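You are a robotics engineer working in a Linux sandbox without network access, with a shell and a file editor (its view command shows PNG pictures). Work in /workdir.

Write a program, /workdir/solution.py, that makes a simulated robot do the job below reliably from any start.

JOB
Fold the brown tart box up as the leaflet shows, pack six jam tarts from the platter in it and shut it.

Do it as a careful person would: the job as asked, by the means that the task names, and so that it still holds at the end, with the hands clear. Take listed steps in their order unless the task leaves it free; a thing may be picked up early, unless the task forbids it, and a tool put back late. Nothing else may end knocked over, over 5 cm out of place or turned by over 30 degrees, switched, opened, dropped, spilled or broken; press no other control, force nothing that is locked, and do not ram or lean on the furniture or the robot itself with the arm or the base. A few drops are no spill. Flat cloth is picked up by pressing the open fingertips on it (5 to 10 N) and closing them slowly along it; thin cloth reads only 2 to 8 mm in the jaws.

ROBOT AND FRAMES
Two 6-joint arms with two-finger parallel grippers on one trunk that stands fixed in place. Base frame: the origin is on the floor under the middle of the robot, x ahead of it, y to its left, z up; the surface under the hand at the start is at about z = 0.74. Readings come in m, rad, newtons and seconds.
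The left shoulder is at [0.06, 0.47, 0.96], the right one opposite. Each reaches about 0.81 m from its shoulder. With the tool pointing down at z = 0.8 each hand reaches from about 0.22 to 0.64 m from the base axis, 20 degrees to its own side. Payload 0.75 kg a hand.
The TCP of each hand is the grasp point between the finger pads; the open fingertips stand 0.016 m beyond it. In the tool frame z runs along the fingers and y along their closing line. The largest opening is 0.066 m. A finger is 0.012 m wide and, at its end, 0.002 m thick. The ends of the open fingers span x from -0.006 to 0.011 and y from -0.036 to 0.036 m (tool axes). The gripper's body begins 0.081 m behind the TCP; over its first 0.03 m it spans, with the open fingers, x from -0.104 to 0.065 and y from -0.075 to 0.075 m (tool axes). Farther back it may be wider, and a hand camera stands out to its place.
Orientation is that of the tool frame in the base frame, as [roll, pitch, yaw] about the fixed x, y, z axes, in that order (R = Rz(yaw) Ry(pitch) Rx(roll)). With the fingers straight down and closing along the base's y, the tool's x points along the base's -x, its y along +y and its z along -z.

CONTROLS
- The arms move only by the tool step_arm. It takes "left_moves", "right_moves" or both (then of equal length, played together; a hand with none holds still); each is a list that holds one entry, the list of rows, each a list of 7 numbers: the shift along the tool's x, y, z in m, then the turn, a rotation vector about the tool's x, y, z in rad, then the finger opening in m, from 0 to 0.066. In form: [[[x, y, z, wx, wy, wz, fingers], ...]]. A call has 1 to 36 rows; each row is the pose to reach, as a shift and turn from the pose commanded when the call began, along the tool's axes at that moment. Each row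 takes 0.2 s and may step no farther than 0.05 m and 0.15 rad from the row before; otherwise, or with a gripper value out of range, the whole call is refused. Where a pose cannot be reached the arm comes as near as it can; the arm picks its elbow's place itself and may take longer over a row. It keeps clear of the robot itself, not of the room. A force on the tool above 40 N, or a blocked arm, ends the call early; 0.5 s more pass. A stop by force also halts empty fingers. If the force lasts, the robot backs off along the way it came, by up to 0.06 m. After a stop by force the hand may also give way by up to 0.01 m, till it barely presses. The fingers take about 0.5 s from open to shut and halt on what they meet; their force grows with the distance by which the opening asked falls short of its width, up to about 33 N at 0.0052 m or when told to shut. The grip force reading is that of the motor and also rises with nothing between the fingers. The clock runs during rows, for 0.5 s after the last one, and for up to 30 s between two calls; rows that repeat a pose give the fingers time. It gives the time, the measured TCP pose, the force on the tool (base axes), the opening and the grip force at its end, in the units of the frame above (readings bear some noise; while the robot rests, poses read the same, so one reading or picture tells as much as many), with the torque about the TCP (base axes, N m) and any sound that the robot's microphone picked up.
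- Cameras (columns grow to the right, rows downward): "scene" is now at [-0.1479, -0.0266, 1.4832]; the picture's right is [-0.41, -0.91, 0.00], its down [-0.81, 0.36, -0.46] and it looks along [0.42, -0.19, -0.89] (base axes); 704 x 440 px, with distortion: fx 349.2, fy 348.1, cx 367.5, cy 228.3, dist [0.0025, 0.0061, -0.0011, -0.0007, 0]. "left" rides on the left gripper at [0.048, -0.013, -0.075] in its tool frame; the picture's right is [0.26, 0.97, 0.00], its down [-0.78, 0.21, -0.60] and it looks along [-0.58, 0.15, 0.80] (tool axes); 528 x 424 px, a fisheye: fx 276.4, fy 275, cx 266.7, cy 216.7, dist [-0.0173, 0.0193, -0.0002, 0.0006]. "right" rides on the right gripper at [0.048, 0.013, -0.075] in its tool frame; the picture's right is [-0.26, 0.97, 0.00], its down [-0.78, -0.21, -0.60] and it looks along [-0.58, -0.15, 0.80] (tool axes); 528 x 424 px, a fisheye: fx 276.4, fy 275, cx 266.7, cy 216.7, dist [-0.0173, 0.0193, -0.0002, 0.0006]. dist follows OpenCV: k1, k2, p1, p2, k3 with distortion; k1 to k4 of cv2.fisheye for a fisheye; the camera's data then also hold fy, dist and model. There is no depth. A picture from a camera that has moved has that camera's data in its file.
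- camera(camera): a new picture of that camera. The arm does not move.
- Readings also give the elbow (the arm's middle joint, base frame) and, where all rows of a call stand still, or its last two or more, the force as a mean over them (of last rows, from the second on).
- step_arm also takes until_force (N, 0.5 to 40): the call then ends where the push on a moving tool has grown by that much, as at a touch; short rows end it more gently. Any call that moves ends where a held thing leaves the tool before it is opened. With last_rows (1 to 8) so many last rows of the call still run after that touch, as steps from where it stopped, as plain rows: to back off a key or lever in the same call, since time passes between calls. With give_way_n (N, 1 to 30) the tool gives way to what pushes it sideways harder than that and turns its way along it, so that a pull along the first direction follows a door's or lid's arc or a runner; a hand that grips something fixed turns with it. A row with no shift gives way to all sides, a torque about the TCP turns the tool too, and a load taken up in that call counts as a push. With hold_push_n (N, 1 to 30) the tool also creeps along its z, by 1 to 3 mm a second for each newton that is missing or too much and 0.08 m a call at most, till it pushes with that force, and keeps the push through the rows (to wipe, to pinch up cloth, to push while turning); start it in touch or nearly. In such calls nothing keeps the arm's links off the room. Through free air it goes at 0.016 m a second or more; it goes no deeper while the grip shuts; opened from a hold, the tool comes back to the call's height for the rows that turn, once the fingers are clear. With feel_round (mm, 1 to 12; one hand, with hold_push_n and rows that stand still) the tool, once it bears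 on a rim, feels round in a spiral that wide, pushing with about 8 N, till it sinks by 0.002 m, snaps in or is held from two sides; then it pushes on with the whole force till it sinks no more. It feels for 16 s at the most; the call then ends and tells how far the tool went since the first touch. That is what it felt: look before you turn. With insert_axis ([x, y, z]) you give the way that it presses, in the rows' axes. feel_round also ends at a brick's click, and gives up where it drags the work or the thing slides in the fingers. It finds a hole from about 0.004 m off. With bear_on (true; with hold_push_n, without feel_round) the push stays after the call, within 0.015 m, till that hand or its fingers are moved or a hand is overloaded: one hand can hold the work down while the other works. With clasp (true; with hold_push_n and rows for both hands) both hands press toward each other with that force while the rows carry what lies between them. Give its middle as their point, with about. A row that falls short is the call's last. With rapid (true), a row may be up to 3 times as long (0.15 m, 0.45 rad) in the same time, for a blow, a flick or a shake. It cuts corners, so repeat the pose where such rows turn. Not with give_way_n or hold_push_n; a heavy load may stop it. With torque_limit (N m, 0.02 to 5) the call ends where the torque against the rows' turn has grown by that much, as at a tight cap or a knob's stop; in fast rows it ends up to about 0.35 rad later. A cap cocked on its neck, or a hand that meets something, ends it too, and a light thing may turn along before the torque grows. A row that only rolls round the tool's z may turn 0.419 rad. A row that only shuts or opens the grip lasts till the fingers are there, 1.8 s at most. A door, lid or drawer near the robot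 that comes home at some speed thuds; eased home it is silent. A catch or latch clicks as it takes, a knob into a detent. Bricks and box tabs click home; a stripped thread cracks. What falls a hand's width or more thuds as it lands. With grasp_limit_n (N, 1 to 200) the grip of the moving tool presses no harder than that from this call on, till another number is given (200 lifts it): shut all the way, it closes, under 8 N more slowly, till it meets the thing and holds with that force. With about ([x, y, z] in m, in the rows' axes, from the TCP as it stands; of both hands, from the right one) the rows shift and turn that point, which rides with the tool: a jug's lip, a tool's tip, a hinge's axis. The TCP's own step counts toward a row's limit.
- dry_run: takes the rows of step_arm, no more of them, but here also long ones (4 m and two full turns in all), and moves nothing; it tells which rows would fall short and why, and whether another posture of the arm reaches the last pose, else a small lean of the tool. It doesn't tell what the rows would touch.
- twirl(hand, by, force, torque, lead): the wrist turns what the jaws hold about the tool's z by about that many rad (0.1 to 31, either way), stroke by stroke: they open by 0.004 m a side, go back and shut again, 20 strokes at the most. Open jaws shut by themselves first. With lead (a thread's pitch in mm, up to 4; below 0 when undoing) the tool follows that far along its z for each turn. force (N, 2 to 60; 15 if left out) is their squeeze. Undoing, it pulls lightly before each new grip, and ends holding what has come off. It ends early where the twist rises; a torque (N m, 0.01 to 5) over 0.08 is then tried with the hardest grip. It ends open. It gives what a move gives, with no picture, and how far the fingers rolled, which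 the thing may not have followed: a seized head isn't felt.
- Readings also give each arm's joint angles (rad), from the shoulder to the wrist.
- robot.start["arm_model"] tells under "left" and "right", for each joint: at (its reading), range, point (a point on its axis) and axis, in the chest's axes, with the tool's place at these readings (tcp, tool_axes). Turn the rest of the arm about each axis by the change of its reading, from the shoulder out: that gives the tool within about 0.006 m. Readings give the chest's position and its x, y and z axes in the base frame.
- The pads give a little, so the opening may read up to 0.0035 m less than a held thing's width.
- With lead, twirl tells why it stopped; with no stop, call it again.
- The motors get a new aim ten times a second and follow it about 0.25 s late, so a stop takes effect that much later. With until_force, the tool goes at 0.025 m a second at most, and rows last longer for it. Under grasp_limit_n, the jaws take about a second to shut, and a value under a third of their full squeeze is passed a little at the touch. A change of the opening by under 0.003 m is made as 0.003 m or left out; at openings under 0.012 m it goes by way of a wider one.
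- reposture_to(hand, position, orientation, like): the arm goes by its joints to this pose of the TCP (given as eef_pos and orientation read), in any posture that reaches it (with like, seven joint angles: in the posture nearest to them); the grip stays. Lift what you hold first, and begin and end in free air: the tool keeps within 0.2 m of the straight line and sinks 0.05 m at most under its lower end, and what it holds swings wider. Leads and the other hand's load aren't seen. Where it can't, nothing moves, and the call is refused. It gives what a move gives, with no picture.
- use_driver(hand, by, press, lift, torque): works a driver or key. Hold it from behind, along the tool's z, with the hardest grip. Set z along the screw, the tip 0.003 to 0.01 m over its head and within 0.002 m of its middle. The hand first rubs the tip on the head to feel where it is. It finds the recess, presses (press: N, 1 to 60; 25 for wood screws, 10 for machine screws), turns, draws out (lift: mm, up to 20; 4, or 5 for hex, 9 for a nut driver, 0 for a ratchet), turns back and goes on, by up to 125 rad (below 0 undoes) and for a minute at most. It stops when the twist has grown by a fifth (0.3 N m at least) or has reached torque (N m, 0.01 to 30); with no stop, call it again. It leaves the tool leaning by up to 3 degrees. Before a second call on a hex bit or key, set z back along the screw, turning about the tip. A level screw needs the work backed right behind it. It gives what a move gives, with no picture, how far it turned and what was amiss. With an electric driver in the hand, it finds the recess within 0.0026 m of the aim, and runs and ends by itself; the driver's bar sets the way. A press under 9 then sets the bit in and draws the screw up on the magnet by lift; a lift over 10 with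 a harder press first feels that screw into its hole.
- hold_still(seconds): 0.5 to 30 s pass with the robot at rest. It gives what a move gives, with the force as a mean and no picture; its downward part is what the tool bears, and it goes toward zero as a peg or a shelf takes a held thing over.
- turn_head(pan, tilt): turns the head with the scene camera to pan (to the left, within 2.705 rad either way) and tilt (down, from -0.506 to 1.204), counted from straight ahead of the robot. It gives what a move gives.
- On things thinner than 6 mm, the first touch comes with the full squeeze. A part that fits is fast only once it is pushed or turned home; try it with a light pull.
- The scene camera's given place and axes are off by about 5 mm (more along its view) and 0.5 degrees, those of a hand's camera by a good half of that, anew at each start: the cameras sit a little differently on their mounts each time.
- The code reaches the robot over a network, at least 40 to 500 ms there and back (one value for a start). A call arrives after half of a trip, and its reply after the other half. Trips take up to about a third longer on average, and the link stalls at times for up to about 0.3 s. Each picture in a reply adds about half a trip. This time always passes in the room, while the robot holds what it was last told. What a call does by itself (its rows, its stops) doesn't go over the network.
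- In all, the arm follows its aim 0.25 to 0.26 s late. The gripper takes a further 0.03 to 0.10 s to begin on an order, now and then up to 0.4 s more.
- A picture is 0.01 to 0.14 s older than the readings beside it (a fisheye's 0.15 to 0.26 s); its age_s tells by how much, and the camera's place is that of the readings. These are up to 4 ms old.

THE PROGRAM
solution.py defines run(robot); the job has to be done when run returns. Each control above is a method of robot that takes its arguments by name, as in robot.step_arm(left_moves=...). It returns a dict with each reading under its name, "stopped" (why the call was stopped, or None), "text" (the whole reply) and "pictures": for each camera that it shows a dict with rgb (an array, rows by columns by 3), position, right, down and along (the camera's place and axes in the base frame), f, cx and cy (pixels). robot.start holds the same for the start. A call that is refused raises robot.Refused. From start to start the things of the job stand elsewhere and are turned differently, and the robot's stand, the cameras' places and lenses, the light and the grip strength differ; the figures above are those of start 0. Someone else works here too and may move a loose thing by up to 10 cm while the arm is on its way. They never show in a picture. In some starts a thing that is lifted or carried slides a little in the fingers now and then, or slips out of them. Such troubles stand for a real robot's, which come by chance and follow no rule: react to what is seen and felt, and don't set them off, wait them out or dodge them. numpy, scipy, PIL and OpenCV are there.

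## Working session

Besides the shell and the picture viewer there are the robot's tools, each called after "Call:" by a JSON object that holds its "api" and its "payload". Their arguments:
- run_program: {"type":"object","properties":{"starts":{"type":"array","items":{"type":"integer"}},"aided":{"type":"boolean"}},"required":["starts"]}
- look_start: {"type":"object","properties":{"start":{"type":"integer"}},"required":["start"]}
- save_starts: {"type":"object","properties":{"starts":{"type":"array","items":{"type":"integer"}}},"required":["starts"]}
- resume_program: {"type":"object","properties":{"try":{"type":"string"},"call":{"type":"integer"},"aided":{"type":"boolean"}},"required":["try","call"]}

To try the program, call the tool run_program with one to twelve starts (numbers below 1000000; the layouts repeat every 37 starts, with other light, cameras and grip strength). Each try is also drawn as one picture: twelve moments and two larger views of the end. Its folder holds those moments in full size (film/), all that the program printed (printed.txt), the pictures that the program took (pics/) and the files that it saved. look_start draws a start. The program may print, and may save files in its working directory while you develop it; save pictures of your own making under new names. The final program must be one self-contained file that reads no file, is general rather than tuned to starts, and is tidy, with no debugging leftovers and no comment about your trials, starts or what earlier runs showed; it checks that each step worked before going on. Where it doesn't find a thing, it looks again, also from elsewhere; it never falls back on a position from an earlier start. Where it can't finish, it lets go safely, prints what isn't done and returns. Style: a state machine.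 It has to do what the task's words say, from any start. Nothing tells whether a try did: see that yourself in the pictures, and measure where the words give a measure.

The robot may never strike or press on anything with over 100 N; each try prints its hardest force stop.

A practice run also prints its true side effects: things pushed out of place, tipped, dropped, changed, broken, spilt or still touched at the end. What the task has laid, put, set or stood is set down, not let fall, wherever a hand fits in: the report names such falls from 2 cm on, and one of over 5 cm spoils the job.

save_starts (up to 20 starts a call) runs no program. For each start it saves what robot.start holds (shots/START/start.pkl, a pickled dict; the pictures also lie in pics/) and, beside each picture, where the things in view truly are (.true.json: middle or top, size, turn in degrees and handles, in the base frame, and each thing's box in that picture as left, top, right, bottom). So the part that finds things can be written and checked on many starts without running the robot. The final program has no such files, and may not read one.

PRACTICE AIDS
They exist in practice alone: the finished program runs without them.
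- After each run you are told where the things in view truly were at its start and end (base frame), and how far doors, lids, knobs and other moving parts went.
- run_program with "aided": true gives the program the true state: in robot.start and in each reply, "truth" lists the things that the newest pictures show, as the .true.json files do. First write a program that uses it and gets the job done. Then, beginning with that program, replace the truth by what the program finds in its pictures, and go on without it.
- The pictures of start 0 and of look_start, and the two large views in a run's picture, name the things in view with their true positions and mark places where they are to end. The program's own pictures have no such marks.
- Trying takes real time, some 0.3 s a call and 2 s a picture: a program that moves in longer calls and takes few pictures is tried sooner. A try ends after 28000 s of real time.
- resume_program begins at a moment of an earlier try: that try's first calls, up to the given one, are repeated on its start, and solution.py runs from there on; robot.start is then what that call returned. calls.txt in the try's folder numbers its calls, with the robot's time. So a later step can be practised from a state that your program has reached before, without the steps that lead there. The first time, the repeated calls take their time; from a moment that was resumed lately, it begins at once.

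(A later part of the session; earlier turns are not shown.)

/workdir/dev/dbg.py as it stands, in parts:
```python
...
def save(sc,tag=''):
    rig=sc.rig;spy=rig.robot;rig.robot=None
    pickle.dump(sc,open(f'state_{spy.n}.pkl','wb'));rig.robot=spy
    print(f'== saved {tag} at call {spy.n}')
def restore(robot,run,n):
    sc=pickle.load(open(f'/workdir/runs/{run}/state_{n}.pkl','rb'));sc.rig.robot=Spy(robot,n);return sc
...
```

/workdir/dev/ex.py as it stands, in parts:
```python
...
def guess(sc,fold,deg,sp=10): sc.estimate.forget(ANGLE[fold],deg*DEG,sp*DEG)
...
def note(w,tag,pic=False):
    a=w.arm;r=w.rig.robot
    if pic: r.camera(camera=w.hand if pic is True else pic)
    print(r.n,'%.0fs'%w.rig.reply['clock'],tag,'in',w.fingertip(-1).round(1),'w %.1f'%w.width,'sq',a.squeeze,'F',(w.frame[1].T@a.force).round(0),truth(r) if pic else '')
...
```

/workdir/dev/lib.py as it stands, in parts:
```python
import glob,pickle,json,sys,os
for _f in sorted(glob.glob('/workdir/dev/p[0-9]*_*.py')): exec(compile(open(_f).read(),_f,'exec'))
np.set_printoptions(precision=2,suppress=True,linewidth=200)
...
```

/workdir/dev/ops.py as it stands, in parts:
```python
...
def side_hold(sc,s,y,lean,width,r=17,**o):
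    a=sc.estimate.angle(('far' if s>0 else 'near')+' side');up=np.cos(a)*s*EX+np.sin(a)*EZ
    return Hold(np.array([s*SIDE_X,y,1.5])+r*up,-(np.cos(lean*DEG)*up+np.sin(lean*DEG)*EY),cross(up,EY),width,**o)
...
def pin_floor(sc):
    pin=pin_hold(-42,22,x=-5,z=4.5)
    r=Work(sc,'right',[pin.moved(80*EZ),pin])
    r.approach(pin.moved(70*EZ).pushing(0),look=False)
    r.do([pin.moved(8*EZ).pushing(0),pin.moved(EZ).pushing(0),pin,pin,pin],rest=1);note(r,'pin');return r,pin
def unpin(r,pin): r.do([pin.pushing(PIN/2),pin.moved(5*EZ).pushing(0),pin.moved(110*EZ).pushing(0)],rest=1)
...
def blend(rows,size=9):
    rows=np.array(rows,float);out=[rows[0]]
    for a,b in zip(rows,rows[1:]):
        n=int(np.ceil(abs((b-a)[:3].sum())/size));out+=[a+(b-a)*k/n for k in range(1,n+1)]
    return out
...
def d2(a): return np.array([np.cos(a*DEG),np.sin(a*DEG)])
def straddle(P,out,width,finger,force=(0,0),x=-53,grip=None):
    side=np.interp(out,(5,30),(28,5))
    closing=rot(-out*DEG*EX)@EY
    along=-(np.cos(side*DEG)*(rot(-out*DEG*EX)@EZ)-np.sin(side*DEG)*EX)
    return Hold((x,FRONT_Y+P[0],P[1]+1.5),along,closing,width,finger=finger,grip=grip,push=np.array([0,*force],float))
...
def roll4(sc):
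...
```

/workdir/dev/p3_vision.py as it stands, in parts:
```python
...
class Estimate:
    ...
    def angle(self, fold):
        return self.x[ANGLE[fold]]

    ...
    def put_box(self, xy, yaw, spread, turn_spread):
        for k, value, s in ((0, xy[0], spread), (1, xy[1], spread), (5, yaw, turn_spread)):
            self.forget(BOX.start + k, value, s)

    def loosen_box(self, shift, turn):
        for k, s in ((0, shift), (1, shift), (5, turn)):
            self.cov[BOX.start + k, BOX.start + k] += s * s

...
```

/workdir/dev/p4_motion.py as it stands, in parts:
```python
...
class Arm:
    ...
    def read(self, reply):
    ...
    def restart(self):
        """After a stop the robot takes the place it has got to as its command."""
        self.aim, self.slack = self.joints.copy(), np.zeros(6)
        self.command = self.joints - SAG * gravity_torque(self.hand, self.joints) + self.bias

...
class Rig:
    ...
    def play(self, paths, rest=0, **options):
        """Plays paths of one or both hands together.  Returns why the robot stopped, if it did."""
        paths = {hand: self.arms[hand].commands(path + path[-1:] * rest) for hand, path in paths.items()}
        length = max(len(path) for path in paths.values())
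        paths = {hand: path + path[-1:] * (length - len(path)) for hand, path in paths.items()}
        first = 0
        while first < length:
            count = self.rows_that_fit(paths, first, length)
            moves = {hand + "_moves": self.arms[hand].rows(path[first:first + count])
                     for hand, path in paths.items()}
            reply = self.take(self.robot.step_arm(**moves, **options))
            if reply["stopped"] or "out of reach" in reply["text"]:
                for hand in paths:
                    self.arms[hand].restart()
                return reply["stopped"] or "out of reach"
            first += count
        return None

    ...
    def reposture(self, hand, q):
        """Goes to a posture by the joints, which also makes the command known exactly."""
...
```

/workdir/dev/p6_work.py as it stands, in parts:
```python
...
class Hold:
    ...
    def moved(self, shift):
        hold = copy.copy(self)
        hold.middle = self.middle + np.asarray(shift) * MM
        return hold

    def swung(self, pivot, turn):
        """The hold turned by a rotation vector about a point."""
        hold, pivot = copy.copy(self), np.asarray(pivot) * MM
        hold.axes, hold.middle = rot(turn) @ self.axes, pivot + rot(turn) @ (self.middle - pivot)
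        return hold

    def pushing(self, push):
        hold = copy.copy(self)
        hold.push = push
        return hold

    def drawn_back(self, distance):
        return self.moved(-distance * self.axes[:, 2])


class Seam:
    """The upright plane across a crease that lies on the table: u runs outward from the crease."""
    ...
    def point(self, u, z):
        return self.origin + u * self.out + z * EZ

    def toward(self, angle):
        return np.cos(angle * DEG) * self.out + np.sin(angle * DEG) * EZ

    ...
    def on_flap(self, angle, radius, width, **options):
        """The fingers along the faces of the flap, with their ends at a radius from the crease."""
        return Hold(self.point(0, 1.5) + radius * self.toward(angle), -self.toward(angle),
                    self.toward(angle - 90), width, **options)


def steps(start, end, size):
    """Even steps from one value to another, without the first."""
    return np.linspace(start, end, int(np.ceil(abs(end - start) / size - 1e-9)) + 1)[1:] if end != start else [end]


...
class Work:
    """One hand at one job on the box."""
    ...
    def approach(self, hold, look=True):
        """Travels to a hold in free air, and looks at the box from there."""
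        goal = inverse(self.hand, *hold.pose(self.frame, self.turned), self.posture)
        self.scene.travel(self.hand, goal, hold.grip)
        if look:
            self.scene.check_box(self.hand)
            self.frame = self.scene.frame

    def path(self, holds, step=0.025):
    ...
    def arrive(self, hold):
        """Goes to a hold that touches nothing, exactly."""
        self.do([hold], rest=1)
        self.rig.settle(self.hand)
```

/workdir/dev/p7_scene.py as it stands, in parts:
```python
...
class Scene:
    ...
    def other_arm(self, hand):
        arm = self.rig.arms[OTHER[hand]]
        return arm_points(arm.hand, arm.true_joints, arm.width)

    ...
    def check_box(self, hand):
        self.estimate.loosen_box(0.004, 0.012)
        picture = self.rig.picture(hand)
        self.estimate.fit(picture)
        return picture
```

Call:
{"api": "resume_program", "payload": {"try": "064_start3", "call": 228, "aided": true}}

```text
start 3: the program ran to its end; ended at 386 s after 28 calls; force stops 0; side effects: none; picture: runs/065_start3/film.png
truly, at the start (base frame, m): brown tart box middle [0.439, -0.214, 0.742], turned 173.0 degrees; jam tart middle [0.573, 0.11, 0.761], turned 18.0 degrees; brown tart box inside top [0.438, -0.215, 0.743], turned 173.0 degrees; jam tart middle [0.577, 0.196, 0.761], turned 42.0 degrees; jam tart middle [0.566, 0.018, 0.761], turned 32.0 degrees; jam tart middle [0.491, 0.204, 0.761], turned 78.0 degrees; jam tart middle [0.486, 0.11, 0.761], turned 1.0 degrees; jam tart middle [0.483, 0.027, 0.761], turned 43.0 degrees; brown tart box front wall middle [0.454, -0.091, 0.742], turned to -0.1 degrees (shut 90.0, open 0.0); brown tart box right front ear middle [0.338, -0.074, 0.742], turned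 to 0.0 degrees (shut 90.0, open 0.0); brown tart box wall top middle [0.458, -0.067, 0.742], turned to -0.0 degrees (shut 90.0, open 0.0); brown tart box right side middle [0.321, -0.198, 0.742], turned to 0.0 degrees (shut 90.0, open 0.0); brown tart box inner wall middle [0.461, -0.042, 0.742], turned to -0.0 degrees (shut 90.0, open 0.0); brown tart box left front ear middle [0.572, -0.104, 0.742], turned to 0.0 degrees (shut 90.0, open 0.0); brown tart box left side middle [0.556, -0.229, 0.742], turned to 0.0 degrees (shut 90.0, open 0.0); platter middle [0.529, 0.111, 0.745], turned -3.0 degrees
truly, at the end (base frame, m): brown tart box middle [0.404, -0.264, 0.742], turned -180.0 degrees; jam tart middle [0.574, 0.112, 0.761], turned 18.0 degrees; brown tart box inside top [0.404, -0.265, 0.743], turned -180.0 degrees; jam tart middle [0.579, 0.198, 0.761], turned 41.0 degrees; jam tart middle [0.566, 0.021, 0.761], turned 31.0 degrees; jam tart middle [0.492, 0.207, 0.761], turned 77.0 degrees; jam tart middle [0.487, 0.114, 0.761], turned 1.0 degrees; jam tart middle [0.483, 0.03, 0.761], turned 43.0 degrees; brown tart box inner wall middle [0.403, -0.129, 0.792], turned to 68.8 degrees (shut 90.0, open 0.0); brown tart box wall top middle [0.403, -0.125, 0.77], turned to 1.5 degrees (shut 90.0, open 0.0); brown tart box right front ear middle [0.324, -0.155, 0.77], turned to 66.7 degrees (shut 90.0, open 0.0); brown tart box front wall middle [0.403, -0.145, 0.755], turned to 37.1 degrees (shut 90.0, open 0.0); brown tart box right side middle [0.3, -0.264, 0.762], turned to 72.1 degrees (shut 90.0, open 0.0); brown tart box left front ear middle [0.481, -0.155, 0.769], turned to 67.3 degrees (shut 90.0, open 0.0); brown tart box left side middle [0.506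, -0.263, 0.762], turned to 74.5 degrees (shut 90.0, open 0.0); brown tart box right back ear middle [0.322, -0.374, 0.768], turned to 61.8 degrees (shut 90.0, open 0.0)
truly, parts that move: brown tart box front wall turns from 90 (shut) to 0 (open) degrees: -0.1 at the start, -0.1 to 84.6 on the way, 37.1 at the end; brown tart box right front ear turns from 90 (shut) to 0 (open) degrees: 0 at the start, 0 to 110.1 on the way, 66.7 at the end; brown tart box wall top turns from 90 (shut) to 0 (open) degrees: -0 at the start, -8.2 to 2 on the way, 1.5 at the end; brown tart box right side turns from 90 (shut) to 0 (open) degrees: 0 at the start, 0 to 72.9 on the way, 72.1 at the end; brown tart box inner wall turns from 90 (shut) to 0 (open) degrees: -0 at the start, -0 to 97.8 on the way, 68.8 at the end; brown tart box left front ear turns from 90 (shut) to 0 (open) degrees: 0 at the start, 0 to 72.4 on the way, 67.3 at the end; brown tart box left side turns from 90 (shut) to 0 (open) degrees: 0 at the start, 0 to 74.6 on the way, 74.5 at the end; brown tart box back wall turns from 90 (shut) to 0 (open) degrees: 0 at the start, 0 to 0.2 on the way, -0 at the end
.4, 'top': 0.5, 'inner': 68.2, 'far side': 70.2, 'far front ear': 72.0, 'far back ear': 66.9, 'near side': 70.0, 'near front ear': 70.0, 'near back ear': 61.8} | inner=68.8 top=0.9 near front ear=70.5 near back ear=61.9 near side=72.3 far back ear=68.2 front=45.7 box=[0.401, -0.195] -4.0 tilt 0
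236 364s start in [-52.5 143.3  57.3] w 17.5 sq 0.0 F [-0.  0. -1.] inner=68.8 top=0.9 near front ear=70.5 front=45.7 near back ear=61.9 near side=72.3 far back ear=68.2 box=[0.401, -0.195] -4.0 tilt 0
238 366s 166 in [-53.  102.1  51.4] w 17.5 sq 0.1 F [-3.  5.  2.] inner=75.6 top=2.0 near front ear=67.5 front=41.4 near side=72.2 far side=74.6 near back ear=61.8 box=[0.401, -0.225] -2.0 tilt 0
240 368s 185 in [-52.4  90.6  43.6] w 20.5 sq 0.1 F [-2.  5.  1.] inner=72.2 top=1.6 near front ear=66.9 front=35.8 near side=72.1 far side=74.5 far front ear=67.5 box=[0.402, -0.244] -1.0 tilt 0
242 370s 201 in [-55.9  82.8  29. ] w 30.5 sq 0.1 F [-4.  5.  2.] top=1.3 inner=68.7 near front ear=66.8 front=35.5 near side=72.1 far side=74.5 far front ear=67.3 box=[0.403, -0.254] -1.0 tilt 0
244 372s 221 in [-52.6  85.7  17. ] w 30.5 sq 0.0 F [-4.  6.  2.] top=1.1 inner=68.7 near front ear=66.8 front=35.5 near side=72.1 far side=74.5 far front ear=67.3 box=[0.403, -0.256] 0.0 tilt 0
246 374s 244 in [-48.5  92.8   7.2] w 24.5 sq 0.1 F [-2.  6.  2.] top=1.1 inner=68.7 near front ear=66.8 front=35.6 near side=72.1 far side=74.5 far front ear=67.3 box=[0.403, -0.256] 0.0 tilt 0
248 377s 263 in [-48.1  99.2   5.7] w 13.5 sq 1.7 F [-3.  1.  7.] top=1.1 inner=68.7 near front ear=66.8 front=35.7 near side=72.1 far side=74.5 far front ear=67.3 box=[0.403, -0.256] 0.0 tilt 0
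250 379s squeeze in [-53.3  98.9   9.2] w 0.0 sq 26.1 F [-3.  7.  1.] top=1.1 near front ear=66.8 inner=68.7 front=35.7 near side=72.1 far side=74.5 far front ear=67.3 box=[0.403, -0.256] 0.0 tilt 0
252 381s open in [-53.6  82.6  12.3] w 30.0 sq 0.1 F [ 3. -7. -2.] top=1.5 inner=68.8 near front ear=66.7 front=37.1 near side=72.1 far side=74.5 far front ear=67.3 box=[0.404, -0.264] 0.0 tilt 0
254 383s free in [-52.4  81.8 109.8] w 30.0 sq 0.1 F [-0. -0. -2.] front=37.1 near side=72.1 inner=68.8 near front ear=66.7 top=1.5 far side=74.5 far front ear=67.3 box=[0.404, -0.264] 0.0 tilt 0
256 386s scene in [-52.1  81.5 111. ] w 30.0 sq 0.0 F [ 0.  0. -2.] inner=68.8 top=1.5 near front ear=66.7 front=37.1 near side=72.1 far front ear=67.3 far side=74.5 near back ear=61.8 box=[0.404, -0.264] 0.0 tilt 0
== saved  at call 256
```

```bash
cd /workdir/runs/065_start3; head -3 printed.txt | cut -c1-250; grep -n "" calls.txt | tail -32 | cut -c1-220 | head -12; python3 -c "
import cv2,glob
fs=sorted(glob.glob('pics/*left.png'))
import numpy as np
ims=[cv2.imread(f) for f in fs[1:4]]
cv2.imwrite('/tmp/m.png',np.hstack(ims))"
```

```text
230 357s pin in [-36.6 -39.1   7. ] w 60.0 sq 0.1 F [-0.  1.  0.] 
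   look 232 0.81 [ 404.23 -191.46] -4.3 {'front': 47.4, 'top': 0.5, 'inner': 68.2, 'far side': 70.2, 'far front ear': 72.0, 'far back ear': 66.9, 'near side': 70.0, 'near front ear': 70.0, 'near back ear': 61.8} | inner=68.8 top=0.9 near front ear=70
236 364s start in [-52.5 143.3  57.3] w 17.5 sq 0.0 F [-0.  0. -1.] inner=68.8 top=0.9 near front ear=70.5 front=45.7 near back ear=61.9 near side=72.3 far back ear=68.2 box=[0.401, -0.195] -4.0 tilt 0
225:225 350.2 s step_arm
226:226 350.4 s camera
227:227 352.8 s step_arm
228:228 353.0 s camera
229:229 354.6 s step_arm
230:230 356.9 s step_arm
231:231 359.5 s step_arm
232:232 359.7 s camera
233:233 361.4 s step_arm
234:234 362.5 s step_arm
235:235 363.7 s step_arm
236:236 363.9 s camera
```

View /tmp/m.png

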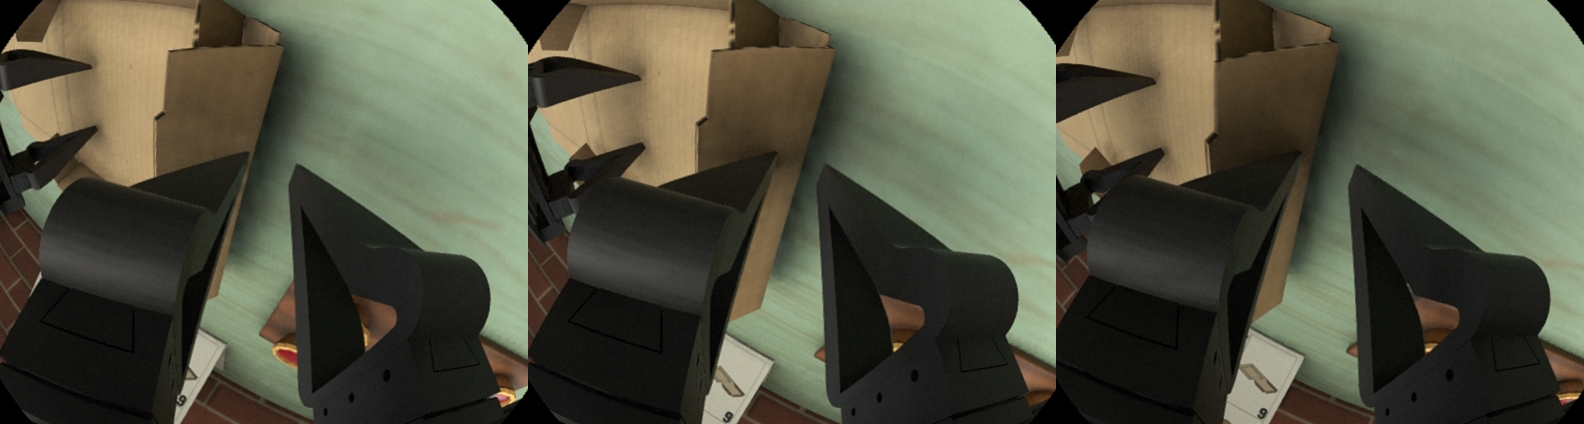

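```bash
cd /workdir; python3 - <<'EOF'
s=open('dev/p4_motion.py').read()
s=s.replace("""                for hand in paths:
                    self.arms[hand].restart()
""","""                for hand in HANDS if reply["stopped"] else paths:
                    self.arms[hand].restart()
""")
open('dev/p4_motion.py','w').write(s)
EOF
cat > solution.py <<'EOF'
import sys;sys.path.insert(0,'/workdir/dev')
from ops import *
def run(robot):
    sc=restore(robot,'064_start3',228)
    sc.estimate.put_box((.403,-.192),-4*DEG,.005,.02)
    for k,v in (('front',46),('top',1),('inner',69),('near front ear',70),('far front ear',72)): guess(sc,k,v,2)
    sc.rig.reposture('right',sc.rig.arms['right'].aimed_joints)
    roll4(sc)
EOF
```

```text
(no output)
```

Call:
{"api": "resume_program", "payload": {"try": "064_start3", "call": 228, "aided": true}}

```text
start 3: the program ran to its end; ended at 389 s after 31 calls; force stops 0; side effects: none; picture: runs/066_start3/film.png
truly, at the start (base frame, m): brown tart box middle [0.439, -0.214, 0.742], turned 173.0 degrees; jam tart middle [0.573, 0.11, 0.761], turned 18.0 degrees; brown tart box inside top [0.438, -0.215, 0.743], turned 173.0 degrees; jam tart middle [0.577, 0.196, 0.761], turned 42.0 degrees; jam tart middle [0.566, 0.018, 0.761], turned 32.0 degrees; jam tart middle [0.491, 0.204, 0.761], turned 78.0 degrees; jam tart middle [0.486, 0.11, 0.761], turned 1.0 degrees; jam tart middle [0.483, 0.027, 0.761], turned 43.0 degrees; brown tart box front wall middle [0.454, -0.091, 0.742], turned to -0.1 degrees (shut 90.0, open 0.0); brown tart box right front ear middle [0.338, -0.074, 0.742], turned to 0.0 degrees (shut 90.0, open 0.0); brown tart box wall top middle [0.458, -0.067, 0.742], turned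 to -0.0 degrees (shut 90.0, open 0.0); brown tart box right side middle [0.321, -0.198, 0.742], turned to 0.0 degrees (shut 90.0, open 0.0); brown tart box inner wall middle [0.461, -0.042, 0.742], turned to -0.0 degrees (shut 90.0, open 0.0); brown tart box left front ear middle [0.572, -0.104, 0.742], turned to 0.0 degrees (shut 90.0, open 0.0); brown tart box left side middle [0.556, -0.229, 0.742], turned to 0.0 degrees (shut 90.0, open 0.0); platter middle [0.529, 0.111, 0.745], turned -3.0 degrees
truly, at the end (base frame, m): brown tart box middle [0.402, -0.195, 0.741], turned 176.0 degrees; jam tart middle [0.574, 0.112, 0.761], turned 18.0 degrees; brown tart box inside top [0.402, -0.197, 0.743], turned 176.0 degrees; jam tart middle [0.579, 0.198, 0.761], turned 41.0 degrees; jam tart middle [0.566, 0.021, 0.761], turned 31.0 degrees; jam tart middle [0.492, 0.207, 0.761], turned 77.0 degrees; jam tart middle [0.487, 0.114, 0.761], turned 1.0 degrees; jam tart middle [0.483, 0.03, 0.761], turned 43.0 degrees; brown tart box inner wall middle [0.411, -0.078, 0.8], turned to 68.9 degrees (shut 90.0, open 0.0); brown tart box right front ear middle [0.333, -0.085, 0.77], turned to 75.9 degrees (shut 90.0, open 0.0); brown tart box wall top middle [0.412, -0.067, 0.78], turned to 1.4 degrees (shut 90.0, open 0.0); brown tart box front wall middle [0.411, -0.082, 0.759], turned to 54.6 degrees (shut 90.0, open 0.0); brown tart box right back ear middle [0.312, -0.299, 0.768], turned to 61.8 degrees (shut 90.0, open 0.0); brown tart box left back ear middle [0.473, -0.308, 0.767], turned to 68.2 degrees (shut 90.0, open 0.0); brown tart box right side middle [0.3, -0.188, 0.762], turned to 73.2 degrees (shut 90.0, open 0.0); brown tart box back wall middle [0.393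, -0.318, 0.742], turned to 0.1 degrees (shut 90.0, open 0.0)
truly, parts that move: brown tart box front wall turns from 90 (shut) to 0 (open) degrees: -0.1 at the start, -0.1 to 96.5 on the way, 54.6 at the end; brown tart box right front ear turns from 90 (shut) to 0 (open) degrees: 0 at the start, 0 to 124.4 on the way, 75.9 at the end; brown tart box wall top turns from 90 (shut) to 0 (open) degrees: -0 at the start, -0 to 12.8 on the way, 1.4 at the end; brown tart box right side turns from 90 (shut) to 0 (open) degrees: 0 at the start, 0 to 77.3 on the way, 73.2 at the end; brown tart box inner wall turns from 90 (shut) to 0 (open) degrees: -0 at the start, -0 to 82.9 on the way, 68.9 at the end; brown tart box left front ear turns from 90 (shut) to 0 (open) degrees: 0 at the start, 0 to 72.4 on the way, 72.4 at the end; brown tart box left side turns from 90 (shut) to 0 (open) degrees: 0 at the start, 0 to 74.6 on the way, 74.6 at the end; brown tart box left back ear turns from 90 (shut) to 0 (open) degrees: 68.2 at the start, 68.2 to 68.2 on the way, 68.2 at the end
r front ear': 72.0, 'far back ear': 66.9, 'near side': 70.0, 'near front ear': 70.0, 'near back ear': 61.8} | inner=68.8 top=0.9 near back ear=61.9 near front ear=70.5 near side=72.3 far back ear=68.2 front=45.6 box=[0.401, -0.195] -4.0 tilt 0
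239 367s start in [-52.8 143.9  55.7] w 17.5 sq 0.1 F [-1.  1.  1.] inner=68.8 top=0.9 near front ear=70.5 front=45.6 near back ear=61.9 near side=72.3 far back ear=68.2 box=[0.401, -0.195] -4.0 tilt 0
241 370s 166 in [-51.8 100.2  57.2] w 17.5 sq 0.0 F [-4.  6.  6.] near front ear=98.1 top=3.1 inner=82.9 front=80.1 near back ear=61.9 near side=68.3 far back ear=68.2 box=[0.401, -0.195] -4.0 tilt 0
243 372s 185 in [-51.4  85.9  55.8] w 20.5 sq 0.1 F [-5.  9.  9.] near front ear=120.5 top=3.5 inner=79.0 front=95.6 near back ear=61.9 near side=72.9 far back ear=68.2 box=[0.401, -0.195] -4.0 tilt 0
245 373s 201 in [-48.4  78.1  55.6] w 29.0 sq 0.1 F [-9. 15. 20.] near front ear=122.6 top=9.9 inner=73.4 front=96.4 near back ear=61.9 near side=74.2 far back ear=68.2 box=[0.401, -0.195] -4.0 tilt 0
247 375s 221 in [-46.9  75.1  55.4] w 28.5 sq 0.2 F [-11.  19.  26.] near front ear=123.7 top=11.8 inner=72.5 front=96.5 near back ear=61.9 near side=75.0 far back ear=68.2 box=[0.402, -0.195] -4.0 tilt 0
249 377s 244 in [-46.7  74.4  55.6] w 24.0 sq 0.1 F [-15.  21.  31.] near front ear=124.2 top=12.8 inner=72.7 front=96.3 near back ear=61.9 near side=75.7 far back ear=68.2 box=[0.402, -0.195] -4.0 tilt 0
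251 380s 263 in [-46.4  74.6  55.4] w 21.5 sq 8.5 F [-13.  16.  32.] near front ear=124.3 top=11.7 inner=75.0 front=96.1 near back ear=61.8 near side=76.3 far back ear=68.2 box=[0.402, -0.195] -4.0 tilt 0
253 382s squeeze in [-46.3  75.1  55.5] w 20.8 sq 32.8 F [-10.  17.  27.] near front ear=123.9 top=8.2 inner=79.4 front=95.9 near back ear=61.8 near side=76.7 far back ear=68.2 box=[0.402, -0.195] -4.0 tilt 0
255 384s open in [-45.5  72.5  54.9] w 29.5 sq 0.1 F [-5.  7. 18.] near front ear=124.4 top=10.7 inner=77.7 front=95.7 near back ear=61.8 near side=77.3 far back ear=68.2 box=[0.402, -0.195] -4.0 tilt 0
257 386s free in [-48.   84.5 108.7] w 30.5 sq 0.0 F [-0.  0. -2.] inner=68.9 near front ear=76.0 near back ear=61.8 top=1.4 near side=73.2 far back ear=68.2 front=54.7 box=[0.402, -0.195] -4.0 tilt 0
259 388s scene in [-47.9  84.  110.5] w 30.5 sq 0.0 F [ 0.  0. -2.] inner=68.9 near front ear=75.9 top=1.4 front=54.6 near back ear=61.8 far back ear=68.2 near side=73.2 box=[0.402, -0.195] -4.0 tilt 0
== saved  at call 259
```

```bash
cd /workdir
cat >> dev/ops.py <<'EOF'

def flatten(sc,seam,length,angle,most,hand='right',lean=42,depth=12):
    r=length-depth
    def tip(a,width,push=0,lean=lean):
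        return Hold(seam.point(0,1.5)+r*seam.toward(a)+1.5*seam.toward(a-90),-seam.toward(90+lean),seam.toward(lean),width,finger=1,push=push)
    down=np.array([0,0,-1.])
    w=Work(sc,hand,[seam.on_flap(angle,r+50,22),seam.on_flap(angle,r,22),seam.on_flap(90+lean,r,3),tip(most,11)])
    w.approach(seam.on_flap(angle,r+50,22));w.arrive(seam.on_flap(angle,r,22))
    w.do([seam.on_flap(angle,r,3,grip=0)]*4,rest=1);note(w,'grip',True)
    w.do([seam.on_flap(a,r,3,grip=0,push=down*np.interp(a,(90,120),(2,8))) for a in steps(angle,90+lean,6)],rest=1);note(w,'leant',True)
    w.do([tip(a,np.interp(a,(90+lean,140,most),(6,8,11)),down*7) for a in steps(90+lean,most,4)],rest=2);note(w,'pressed',True)
    w.do([tip(a,12) for a in steps(most,90+lean,9)]+[seam.on_flap(a,r+2,np.interp(a,(90,90+lean),(24,12))) for a in steps(90+lean,90,7)]+[seam.on_flap(90,r+55,24)],rest=1)
EOF
cat > solution.py <<'EOF'
import sys;sys.path.insert(0,'/workdir/dev')
from ops import *
def run(robot):
    sc=restore(robot,'050_start3',121)
    for s,n in ((1,'far'),(-1,'near')):
        flatten(sc,Seam(s*SIDE_X,-55,s*EX),43.5,sc.estimate.angle(n+' side')/DEG,156)
        guess(sc,n+' side',90,6);guess(sc,n+' back ear',0,5);guess(sc,n+' front ear',0,5);sc.estimate.loosen_box(.008,.03);sc.check_box('right')
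    save(sc)
EOF
```

```text
(no output)
```

Call:
{"api": "resume_program", "payload": {"try": "050_start3", "call": 121, "aided": true}}

```text
start 3: the program ran to its end; ended at 225 s after 23 calls; force stops 0; side effects: none; picture: runs/067_start3/film.png
truly, at the start (base frame, m): brown tart box middle [0.439, -0.214, 0.742], turned 173.0 degrees; jam tart middle [0.573, 0.11, 0.761], turned 18.0 degrees; brown tart box inside top [0.438, -0.215, 0.743], turned 173.0 degrees; jam tart middle [0.577, 0.196, 0.761], turned 42.0 degrees; jam tart middle [0.566, 0.018, 0.761], turned 32.0 degrees; jam tart middle [0.491, 0.204, 0.761], turned 78.0 degrees; jam tart middle [0.486, 0.11, 0.761], turned 1.0 degrees; jam tart middle [0.483, 0.027, 0.761], turned 43.0 degrees; brown tart box front wall middle [0.454, -0.091, 0.742], turned to -0.1 degrees (shut 90.0, open 0.0); brown tart box right front ear middle [0.338, -0.074, 0.742], turned to 0.0 degrees (shut 90.0, open 0.0); brown tart box wall top middle [0.458, -0.067, 0.742], turned to -0.0 degrees (shut 90.0, open 0.0); brown tart box right side middle [0.321, -0.198, 0.742], turned to 0.0 degrees (shut 90.0, open 0.0); brown tart box inner wall middle [0.461, -0.042, 0.742], turned to -0.0 degrees (shut 90.0, open 0.0); brown tart box left front ear middle [0.572, -0.104, 0.742], turned to 0.0 degrees (shut 90.0, open 0.0); brown tart box left side middle [0.556, -0.229, 0.742], turned to 0.0 degrees (shut 90.0, open 0.0); platter middle [0.529, 0.111, 0.745], turned -3.0 degrees
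truly, at the end (base frame, m): brown tart box middle [0.426, -0.213, 0.742], turned 173.0 degrees; jam tart middle [0.573, 0.11, 0.761], turned 18.0 degrees; brown tart box inside top [0.426, -0.214, 0.743], turned 173.0 degrees; jam tart middle [0.577, 0.196, 0.761], turned 41.0 degrees; jam tart middle [0.566, 0.019, 0.761], turned 32.0 degrees; jam tart middle [0.491, 0.204, 0.761], turned 78.0 degrees; jam tart middle [0.486, 0.111, 0.761], turned 1.0 degrees; jam tart middle [0.483, 0.027, 0.761], turned 43.0 degrees; brown tart box right side middle [0.326, -0.201, 0.763], turned to 76.5 degrees (shut 90.0, open 0.0); brown tart box right back ear middle [0.311, -0.322, 0.762], turned to 0.4 degrees (shut 90.0, open 0.0); brown tart box back wall middle [0.412, -0.335, 0.742], turned to -0.0 degrees (shut 90.0, open 0.0); brown tart box right front ear middle [0.34, -0.076, 0.762], turned to -0.6 degrees (shut 90.0, open 0.0); brown tart box right lid wing middle [0.29, -0.442, 0.742], turned to 0.1 degrees (shut 90.0, open 0.0); brown tart box front wall middle [0.441, -0.09, 0.742], turned to 0.4 degrees (shut 90.0, open 0.0); brown tart box left side middle [0.527, -0.224, 0.763], turned to 76.0 degrees (shut 90.0, open 0.0); brown tart box left back ear middle [0.512, -0.346, 0.763], turned to 2.8 degrees (shut 90.0, open 0.0)
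truly, parts that move: brown tart box front wall turns from 90 (shut) to 0 (open) degrees: -0.1 at the start, -0.1 to 0.5 on the way, 0.4 at the end; brown tart box right front ear turns from 90 (shut) to 0 (open) degrees: 0 at the start, -7.3 to 0.2 on the way, -0.6 at the end; brown tart box wall top turns from 90 (shut) to 0 (open) degrees: -0 at the start, -0 to -0 on the way, -0 at the end; brown tart box right side turns from 90 (shut) to 0 (open) degrees: 0 at the start, 0 to 140.2 on the way, 76.5 at the end; brown tart box inner wall turns from 90 (shut) to 0 (open) degrees: -0 at the start, -0 to -0 on the way, -0 at the end; brown tart box left front ear turns from 90 (shut) to 0 (open) degrees: 0 at the start, -6.8 to 0 on the way, -0.8 at the end; brown tart box left side turns from 90 (shut) to 0 (open) degrees: 0 at the start, -0.1 to 139.4 on the way, 76 at the end; brown tart box back wall turns from 90 (shut) to 0 (open) degrees: 0 at the start, 0 to 0.2 on the way, -0 at the end
   look 124 0.72 [ 431.24 -209.05] -6.5 {'far side': 78.8, 'far back ear': 10.4, 'near side': 70.9, 'near back ear': 9.9} | far side=77.1 far back ear=3.2 far front ear=-1.0 near side=73.1 near back ear=8.2 box=[0.426, -0.214] -8.0 tilt 0
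127 196s grip in [ 99.8 -54.2  32.1] w 2.0 sq 32.8 F [-1. -1.  5.] far side=77.8 far back ear=3.2 far front ear=-1.0 near side=73.0 near back ear=8.2 box=[0.428, -0.214] -8.0 tilt 0
129 199s leant in [ 75.  -54.1  24.6] w 1.8 sq 32.6 F [-1. -0. 10.] far side=131.9 near side=73.0 far front ear=-1.0 near back ear=8.2 box=[0.43, -0.215] -8.0 tilt 0
131 202s pressed in [ 65.8 -54.8  13.8] w 12.3 sq 4.1 F [ 3.  0. 10.] far side=138.1 far back ear=-4.4 near side=72.9 near back ear=8.2 far front ear=-4.5 box=[0.43, -0.215] -8.0 tilt 0
   look 133 0.42 [ 431.24 -209.05] -6.5 {'far side': 90.0, 'near side': 70.9, 'near back ear': 9.9} | far side=76.0 far back ear=2.8 far front ear=-0.8 near side=72.9 near back ear=8.2 box=[0.412, -0.213] -8.0 tilt 0
   look 135 0.87 [ 407.87 -206.12] -6.7 {'far side': 73.3, 'far back ear': 7.8, 'near side': 70.9, 'near back ear': 9.8} | near side=72.9 near back ear=8.2 near front ear=-0.9 far side=76.0 far back ear=2.8 box=[0.412, -0.213] -8.0 tilt 0
138 213s grip in [-105.1  -55.    31.4] w 2.0 sq 32.7 F [ 2. -0.  7.] near side=68.4 near back ear=8.2 near front ear=-0.9 far side=76.0 box=[0.41, -0.212] -8.0 tilt 0
140 216s leant in [-71.9 -55.4  24.7] w 1.8 sq 32.6 F [-1. -1.  7.] near side=131.4 near back ear=0.3 far side=76.0 near front ear=-0.9 far back ear=2.8 front=0.5 box=[0.409, -0.211] -7.0 tilt 0
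142 220s pressed in [-63.  -55.4  11.9] w 12.7 sq 6.6 F [-7. -5. 16.] near side=140.2 near back ear=-7.3 far side=76.0 far back ear=2.8 near front ear=-7.3 front=0.5 box=[0.409, -0.211] -7.0 tilt 0
   look 144 0.58 [ 424.12 -206.36] -5.8 {'far side': 73.4, 'far front ear': -7.1, 'far back ear': 8.6, 'near side': 83.1, 'near front ear': 0.4, 'near back ear': -0.4} | near side=76.5 near back ear=0.4 near front ear=-0.6 front=0.4 far side=76.0 far back ear=2.8 box=[0.426, -0.213] -7.0 tilt 0
== saved  at call 144
```

```bash
cd /workdir
cat >> dev/ops.py <<'EOF'

def stick_hold(t1,t2,t3,out,force,rho=30,lead=0,gap=0.5):
    tot=t1+t2+t3;P=43*d2(t1)+6.8*d2(t1+t2)+rho*d2(tot)+(1.5+lead)*d2(tot-90)
    P[0]+=2*np.clip((180-tot)/20,0,1)
    n=d2(t1-90);w=min(36,(1.5+gap-P@n)/(d2(-out)@n)) if t1>55 else 30
    return straddle(P,out,w,-1,force*d2(min(tot+90,max(tot+60,270))))
def roll5(sc):
    e=sc.estimate;rig=sc.rig
    f,t2,t3=[e.angle(k)/DEG for k in ('front','top','inner')]
    K=[(f,t2,t3,36,0),(60,1,84,36,2),(74,1,90,32,3),(83,1,94,24,4),(84,3,112,18,7),(86,22,112,13,9),(88,50,104,8,9),(90,85,88,5,7)]
    first=stick_hold(*K[0],lead=12)
    plan=[first.moved(50*EZ),first]+[stick_hold(*k) for k in K]
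    r,pin=pin_floor(sc)
    w=Work(sc,'left',plan)
    w.approach(first.moved(50*EZ));w.arrive(first);note(w,'start',True)
    w.do([stick_hold(*k) for k in blend(K[:3],8)],10,rest=1);note(w,'165',True)
    for i in range(2,7):
        w.do([stick_hold(*k) for k in blend(K[i:i+2],6)[1:]],10,rest=1);note(w,'%d'%sum(K[i+1][:3]),True)
    w.do([straddle((-8.3,13),3,9.8,-1,grip=0)]*4,rest=1);note(w,'squeeze',True)
    w.do([straddle((-20,14),6,30,-1)]*3,rest=2);note(w,'open',True)
    w.do([straddle((-20,110),6,30,-1)],rest=2)
    note(w,'free',True);unpin(r,pin);note(w,'scene','scene');save(sc)
EOF
cat > solution.py <<'EOF'
import sys;sys.path.insert(0,'/workdir/dev')
from ops import *
def run(robot):
    sc=restore(robot,'064_start3',228)
    sc.estimate.put_box((.403,-.192),-4*DEG,.005,.02)
    for k,v in (('front',46),('top',1),('inner',69),('near front ear',70),('far front ear',72)): guess(sc,k,v,2)
    sc.rig.reposture('right',sc.rig.arms['right'].aimed_joints)
    roll5(sc)
EOF
```

```text
(no output)
```

Call:
{"api": "resume_program", "payload": {"try": "064_start3", "call": 228, "aided": true}}

```text
start 3: the program ran to its end; ended at 389 s after 30 calls; force stops 0; side effects: none; picture: runs/068_start3/film.png
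truly, at the start (base frame, m): brown tart box middle [0.439, -0.214, 0.742], turned 173.0 degrees; jam tart middle [0.573, 0.11, 0.761], turned 18.0 degrees; brown tart box inside top [0.438, -0.215, 0.743], turned 173.0 degrees; jam tart middle [0.577, 0.196, 0.761], turned 42.0 degrees; jam tart middle [0.566, 0.018, 0.761], turned 32.0 degrees; jam tart middle [0.491, 0.204, 0.761], turned 78.0 degrees; jam tart middle [0.486, 0.11, 0.761], turned 1.0 degrees; jam tart middle [0.483, 0.027, 0.761], turned 43.0 degrees; brown tart box front wall middle [0.454, -0.091, 0.742], turned to -0.1 degrees (shut 90.0, open 0.0); brown tart box right front ear middle [0.338, -0.074, 0.742], turned to 0.0 degrees (shut 90.0, open 0.0); brown tart box wall top middle [0.458, -0.067, 0.742], turned to -0.0 degrees (shut 90.0, open 0.0); brown tart box right side middle [0.321, -0.198, 0.742], turned to 0.0 degrees (shut 90.0, open 0.0); brown tart box inner wall middle [0.461, -0.042, 0.742], turned to -0.0 degrees (shut 90.0, open 0.0); brown tart box left front ear middle [0.572, -0.104, 0.742], turned to 0.0 degrees (shut 90.0, open 0.0); brown tart box left side middle [0.556, -0.229, 0.742], turned to 0.0 degrees (shut 90.0, open 0.0); platter middle [0.529, 0.111, 0.745], turned -3.0 degrees
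truly, at the end (base frame, m): brown tart box middle [0.402, -0.195, 0.741], turned 176.0 degrees; jam tart middle [0.574, 0.112, 0.761], turned 18.0 degrees; brown tart box inside top [0.402, -0.197, 0.743], turned 176.0 degrees; jam tart middle [0.579, 0.198, 0.761], turned 41.0 degrees; jam tart middle [0.566, 0.021, 0.761], turned 31.0 degrees; jam tart middle [0.492, 0.207, 0.761], turned 77.0 degrees; jam tart middle [0.487, 0.114, 0.761], turned 1.0 degrees; jam tart middle [0.483, 0.03, 0.761], turned 43.0 degrees; brown tart box inner wall middle [0.411, -0.077, 0.799], turned to 68.9 degrees (shut 90.0, open 0.0); brown tart box right front ear middle [0.332, -0.085, 0.77], turned to 75.8 degrees (shut 90.0, open 0.0); brown tart box wall top middle [0.411, -0.066, 0.779], turned to 1.4 degrees (shut 90.0, open 0.0); brown tart box front wall middle [0.41, -0.081, 0.759], turned to 54.2 degrees (shut 90.0, open 0.0); brown tart box right back ear middle [0.312, -0.298, 0.768], turned to 61.8 degrees (shut 90.0, open 0.0); brown tart box right side middle [0.299, -0.187, 0.762], turned to 73.2 degrees (shut 90.0, open 0.0); brown tart box left back ear middle [0.473, -0.308, 0.767], turned to 68.2 degrees (shut 90.0, open 0.0); brown tart box back wall middle [0.393, -0.318, 0.742], turned to 0.1 degrees (shut 90.0, open 0.0)
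truly, parts that move: brown tart box front wall turns from 90 (shut) to 0 (open) degrees: -0.1 at the start, -0.1 to 95.1 on the way, 54.2 at the end; brown tart box right front ear turns from 90 (shut) to 0 (open) degrees: 0 at the start, 0 to 127.1 on the way, 75.8 at the end; brown tart box wall top turns from 90 (shut) to 0 (open) degrees: -0 at the start, -0 to 8 on the way, 1.4 at the end; brown tart box right side turns from 90 (shut) to 0 (open) degrees: 0 at the start, 0 to 79.2 on the way, 73.2 at the end; brown tart box inner wall turns from 90 (shut) to 0 (open) degrees: -0 at the start, -0 to 88.8 on the way, 68.9 at the end; brown tart box left front ear turns from 90 (shut) to 0 (open) degrees: 0 at the start, 0 to 72.4 on the way, 72.4 at the end; brown tart box left side turns from 90 (shut) to 0 (open) degrees: 0 at the start, 0 to 74.6 on the way, 74.6 at the end; brown tart box left back ear turns from 90 (shut) to 0 (open) degrees: 68.2 at the start, 68.2 to 68.2 on the way, 68.2 at the end
.2, 'far front ear': 72.0, 'far back ear': 66.9, 'near side': 70.0, 'near front ear': 70.2, 'near back ear': 61.8} | inner=68.8 near back ear=61.9 top=0.9 near front ear=70.5 near side=72.3 far back ear=68.2 far side=74.6 box=[0.401, -0.195] -4.0 tilt 0
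238 366s start in [-53.1 137.2  71.1] w 30.5 sq 0.1 F [ 3. -2. -1.] inner=68.8 top=0.9 near front ear=70.5 front=45.6 near back ear=61.9 near side=72.3 far back ear=68.2 box=[0.401, -0.195] -4.0 tilt 0
240 369s 165 in [-51.9  88.6  60.8] w 31.0 sq 1.4 F [-5.  6.  7.] near front ear=94.2 inner=87.2 top=3.0 front=74.2 near back ear=61.9 near side=68.2 far back ear=68.2 box=[0.401, -0.195] -4.0 tilt 0
242 371s 178 in [-51.5  74.8  58.3] w 34.0 sq 1.0 F [-3.  5.  7.] near front ear=110.6 top=2.9 inner=84.8 front=86.4 near back ear=61.9 near side=70.5 far back ear=68.2 box=[0.401, -0.195] -4.0 tilt 0
244 373s 199 in [-51.2  68.5  55.4] w 33.5 sq 7.5 F [-2.  3. 12.] near front ear=121.6 top=2.6 inner=84.7 front=93.4 near back ear=61.9 near side=74.2 far back ear=68.2 box=[0.401, -0.195] -4.0 tilt 0
246 376s 220 in [-51.3  67.4  54.2] w 32.0 sq 8.9 F [-6. 10. 20.] near front ear=125.4 top=4.8 inner=83.9 front=95.0 near back ear=61.9 near side=76.4 far back ear=68.2 box=[0.401, -0.195] -4.0 tilt 0
248 378s 242 in [-51.   67.3  54.2] w 31.0 sq 8.1 F [-10.  11.  24.] near front ear=125.9 inner=84.4 top=5.4 front=94.9 near back ear=61.8 near side=77.3 far back ear=68.2 box=[0.402, -0.195] -4.0 tilt 0
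250 380s 263 in [-51.3  67.   53.9] w 31.0 sq 8.2 F [-10.  12.  26.] near front ear=126.8 inner=83.0 top=8.0 front=94.8 near back ear=61.8 near side=78.3 far back ear=68.2 box=[0.402, -0.195] -4.0 tilt 0
252 382s squeeze in [-51.3  66.9  52.9] w 30.2 sq 33.1 F [-8. 11. 24.] near front ear=127.0 inner=87.9 top=3.8 front=95.1 near back ear=61.8 near side=79.1 far back ear=68.2 box=[0.402, -0.195] -4.0 tilt 0
254 384s open in [-50.4  65.9  53.4] w 33.3 sq 9.1 F [-2.  0. 15.] near front ear=124.7 inner=88.8 top=3.8 front=94.1 near back ear=61.8 near side=79.2 far back ear=68.2 box=[0.402, -0.195] -4.0 tilt 0
256 386s free in [-51.3  82.8 108.9] w 30.5 sq 0.1 F [-0.  0. -2.] inner=68.9 near front ear=75.8 near back ear=61.8 top=1.4 near side=73.2 far back ear=68.2 front=54.2 box=[0.402, -0.195] -4.0 tilt 0
258 389s scene in [-51.1  82.6 110.2] w 30.5 sq 0.0 F [-1.  1. -2.] inner=68.9 near front ear=75.8 top=1.4 front=54.2 near back ear=61.8 near side=73.2 far back ear=68.2 box=[0.402, -0.195] -4.0 tilt 0
== saved  at call 258
```

```bash
cd /workdir; cat >> dev/ops.py <<'EOF'

def hold_side(sc,y=-30,lean=-22,upright=91):
    a=sc.estimate.angle('near side')/DEG
    shut=side_hold(sc,-1,y,lean,3,grip=0);op=side_hold(sc,-1,y,lean,24)
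    up=shut.swung((-SIDE_X,0,1.5),(upright-a)*DEG*EY)
    r=Work(sc,'right',[op.drawn_back(70),op,up])
    r.approach(op.drawn_back(70),look=False);r.do([op]+[shut]*4+[up,up.pushing(27),up.pushing(27)],rest=1);note(r,'held')
    guess(sc,'near side',90,2)
    return r,up,op
def let_side_go(r,up,op):
    free=copy.copy(up);free.width=free.grip=.02
    r.do([up]+[free]*3+[free.moved(70*EZ)],rest=1)
def raise_hold(f,out,width,r=43.5,force=3,gap=0,x=-53):
    return straddle(r*d2(f)+(1.5+gap)*d2(f-90),out,width,1,force*d2(f+90),x=x)
def roll6(sc):
    e=sc.estimate;rig=sc.rig
    f,t2,t3=[e.angle(k)/DEG for k in ('front','top','inner')]
    K=[(90,1,72,32,1),(90,1,90,22,4),(90,3,112,16,7),(90,22,112,12,9),(90,50,104,8,9),(90,85,88,5,7)]
    R=[raise_hold(a,np.interp(a,(50,92),(42,37)),33) for a in steps(f,93,7)]
    first=raise_hold(f,42,33,force=0).moved((0,24,10))
    plan=[first.moved(50*EZ),first]+R[::3]+[stick_hold(*k) for k in K]
    held=hold_side(sc)
    why('left',plan,sc.frame,sc.obstacles+[TABLE],sc.other_arm('left'))
    w=Work(sc,'left',plan)
    w.approach(first.moved(50*EZ));w.arrive(first);note(w,'start',True)
    w.do([raise_hold(f,42,33,force=0).moved((0,12,4))]+R[:3],10,rest=1);note(w,'66',True)
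    w.do(R[3:],10,rest=1);note(w,'raised',True)
    for i in range(5):
        w.do([stick_hold(*k) for k in blend(K[i:i+2],6)[i>0:]],10,rest=1);note(w,'%d'%sum(K[i+1][:3]),True)
    w.do([straddle((-8.3,13),3,9.8,-1,grip=0)]*4,rest=1);note(w,'squeeze',True)
    w.do([straddle((-20,14),6,30,-1)]*3,rest=2);note(w,'open',True)
    w.do([straddle((-20,110),6,30,-1)],rest=2)
    note(w,'free',True);let_side_go(*held);note(w,'scene','scene');save(sc)
EOF
sed -i 's/roll5(sc)/guess(sc,"near side",72,2);roll6(sc)/' solution.py
```

```text
(no output)
```

Call:
{"api": "resume_program", "payload": {"try": "064_start3", "call": 228, "aided": true}}

```text
start 3: the program crashed; ended at 354 s after 1 calls; force stops 0; side effects: none; picture: runs/069_start3/film.png
truly, at the start (base frame, m): brown tart box middle [0.439, -0.214, 0.742], turned 173.0 degrees; jam tart middle [0.573, 0.11, 0.761], turned 18.0 degrees; brown tart box inside top [0.438, -0.215, 0.743], turned 173.0 degrees; jam tart middle [0.577, 0.196, 0.761], turned 42.0 degrees; jam tart middle [0.566, 0.018, 0.761], turned 32.0 degrees; jam tart middle [0.491, 0.204, 0.761], turned 78.0 degrees; jam tart middle [0.486, 0.11, 0.761], turned 1.0 degrees; jam tart middle [0.483, 0.027, 0.761], turned 43.0 degrees; brown tart box front wall middle [0.454, -0.091, 0.742], turned to -0.1 degrees (shut 90.0, open 0.0); brown tart box right front ear middle [0.338, -0.074, 0.742], turned to 0.0 degrees (shut 90.0, open 0.0); brown tart box wall top middle [0.458, -0.067, 0.742], turned to -0.0 degrees (shut 90.0, open 0.0); brown tart box right side middle [0.321, -0.198, 0.742], turned to 0.0 degrees (shut 90.0, open 0.0); brown tart box inner wall middle [0.461, -0.042, 0.742], turned to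 -0.0 degrees (shut 90.0, open 0.0); brown tart box left front ear middle [0.572, -0.104, 0.742], turned to 0.0 degrees (shut 90.0, open 0.0); brown tart box left side middle [0.556, -0.229, 0.742], turned to 0.0 degrees (shut 90.0, open 0.0); platter middle [0.529, 0.111, 0.745], turned -3.0 degrees
truly, at the end (base frame, m): brown tart box middle [0.401, -0.195, 0.742], turned 176.0 degrees; jam tart middle [0.574, 0.112, 0.761], turned 18.0 degrees; brown tart box inside top [0.401, -0.197, 0.743], turned 176.0 degrees; jam tart middle [0.579, 0.198, 0.761], turned 41.0 degrees; jam tart middle [0.566, 0.021, 0.761], turned 31.0 degrees; jam tart middle [0.492, 0.207, 0.761], turned 77.0 degrees; jam tart middle [0.487, 0.114, 0.761], turned 1.0 degrees; jam tart middle [0.483, 0.03, 0.761], turned 43.0 degrees; brown tart box inner wall middle [0.411, -0.068, 0.796], turned to 68.8 degrees (shut 90.0, open 0.0); brown tart box right front ear middle [0.331, -0.082, 0.77], turned to 70.5 degrees (shut 90.0, open 0.0); brown tart box wall top middle [0.411, -0.061, 0.775], turned to 0.9 degrees (shut 90.0, open 0.0); brown tart box front wall middle [0.41, -0.079, 0.757], turned to 45.7 degrees (shut 90.0, open 0.0); brown tart box right side middle [0.298, -0.187, 0.762], turned to 72.3 degrees (shut 90.0, open 0.0); brown tart box left back ear middle [0.473, -0.308, 0.768], turned to 68.2 degrees (shut 90.0, open 0.0); brown tart box right back ear middle [0.31, -0.298, 0.768], turned to 61.9 degrees (shut 90.0, open 0.0); brown tart box left front ear middle [0.486, -0.095, 0.769], turned to 72.4 degrees (shut 90.0, open 0.0)
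truly, parts that move: brown tart box front wall turns from 90 (shut) to 0 (open) degrees: -0.1 at the start, -0.1 to 45.7 on the way, 45.7 at the end; brown tart box right front ear turns from 90 (shut) to 0 (open) degrees: 0 at the start, 0 to 70.5 on the way, 70.5 at the end; brown tart box wall top turns from 90 (shut) to 0 (open) degrees: -0 at the start, -0 to 0.9 on the way, 0.9 at the end; brown tart box right side turns from 90 (shut) to 0 (open) degrees: 0 at the start, 0 to 72.3 on the way, 72.3 at the end; brown tart box inner wall turns from 90 (shut) to 0 (open) degrees: -0 at the start, -0 to 68.8 on the way, 68.8 at the end; brown tart box left front ear turns from 90 (shut) to 0 (open) degrees: 0 at the start, 0 to 72.4 on the way, 72.4 at the end; brown tart box left side turns from 90 (shut) to 0 (open) degrees: 0 at the start, 0 to 0 on the way, 0 at the end; brown tart box left back ear turns from 90 (shut) to 0 (open) degrees: 68.2 at the start, 68.2 to 68.2 on the way, 68.2 at the end
Traceback (most recent call last):
  File "solution.py", line 8, in run
    guess(sc,"near side",72,2);roll6(sc)
                               ~~~~~^^^^
  File "/workdir/dev/ops.py", line 283, in roll6
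    held=hold_side(sc)
  File "/workdir/dev/ops.py", line 267, in hold_side
    r=Work(sc,'right',[op.drawn_back(70),op,up])
  File "/workdir/dev/p6_work.py", line 103, in __init__
    raise Trouble(f"the {hand} hand can't work where the box stands")
lib.Trouble: the right hand can't work where the box stands
```

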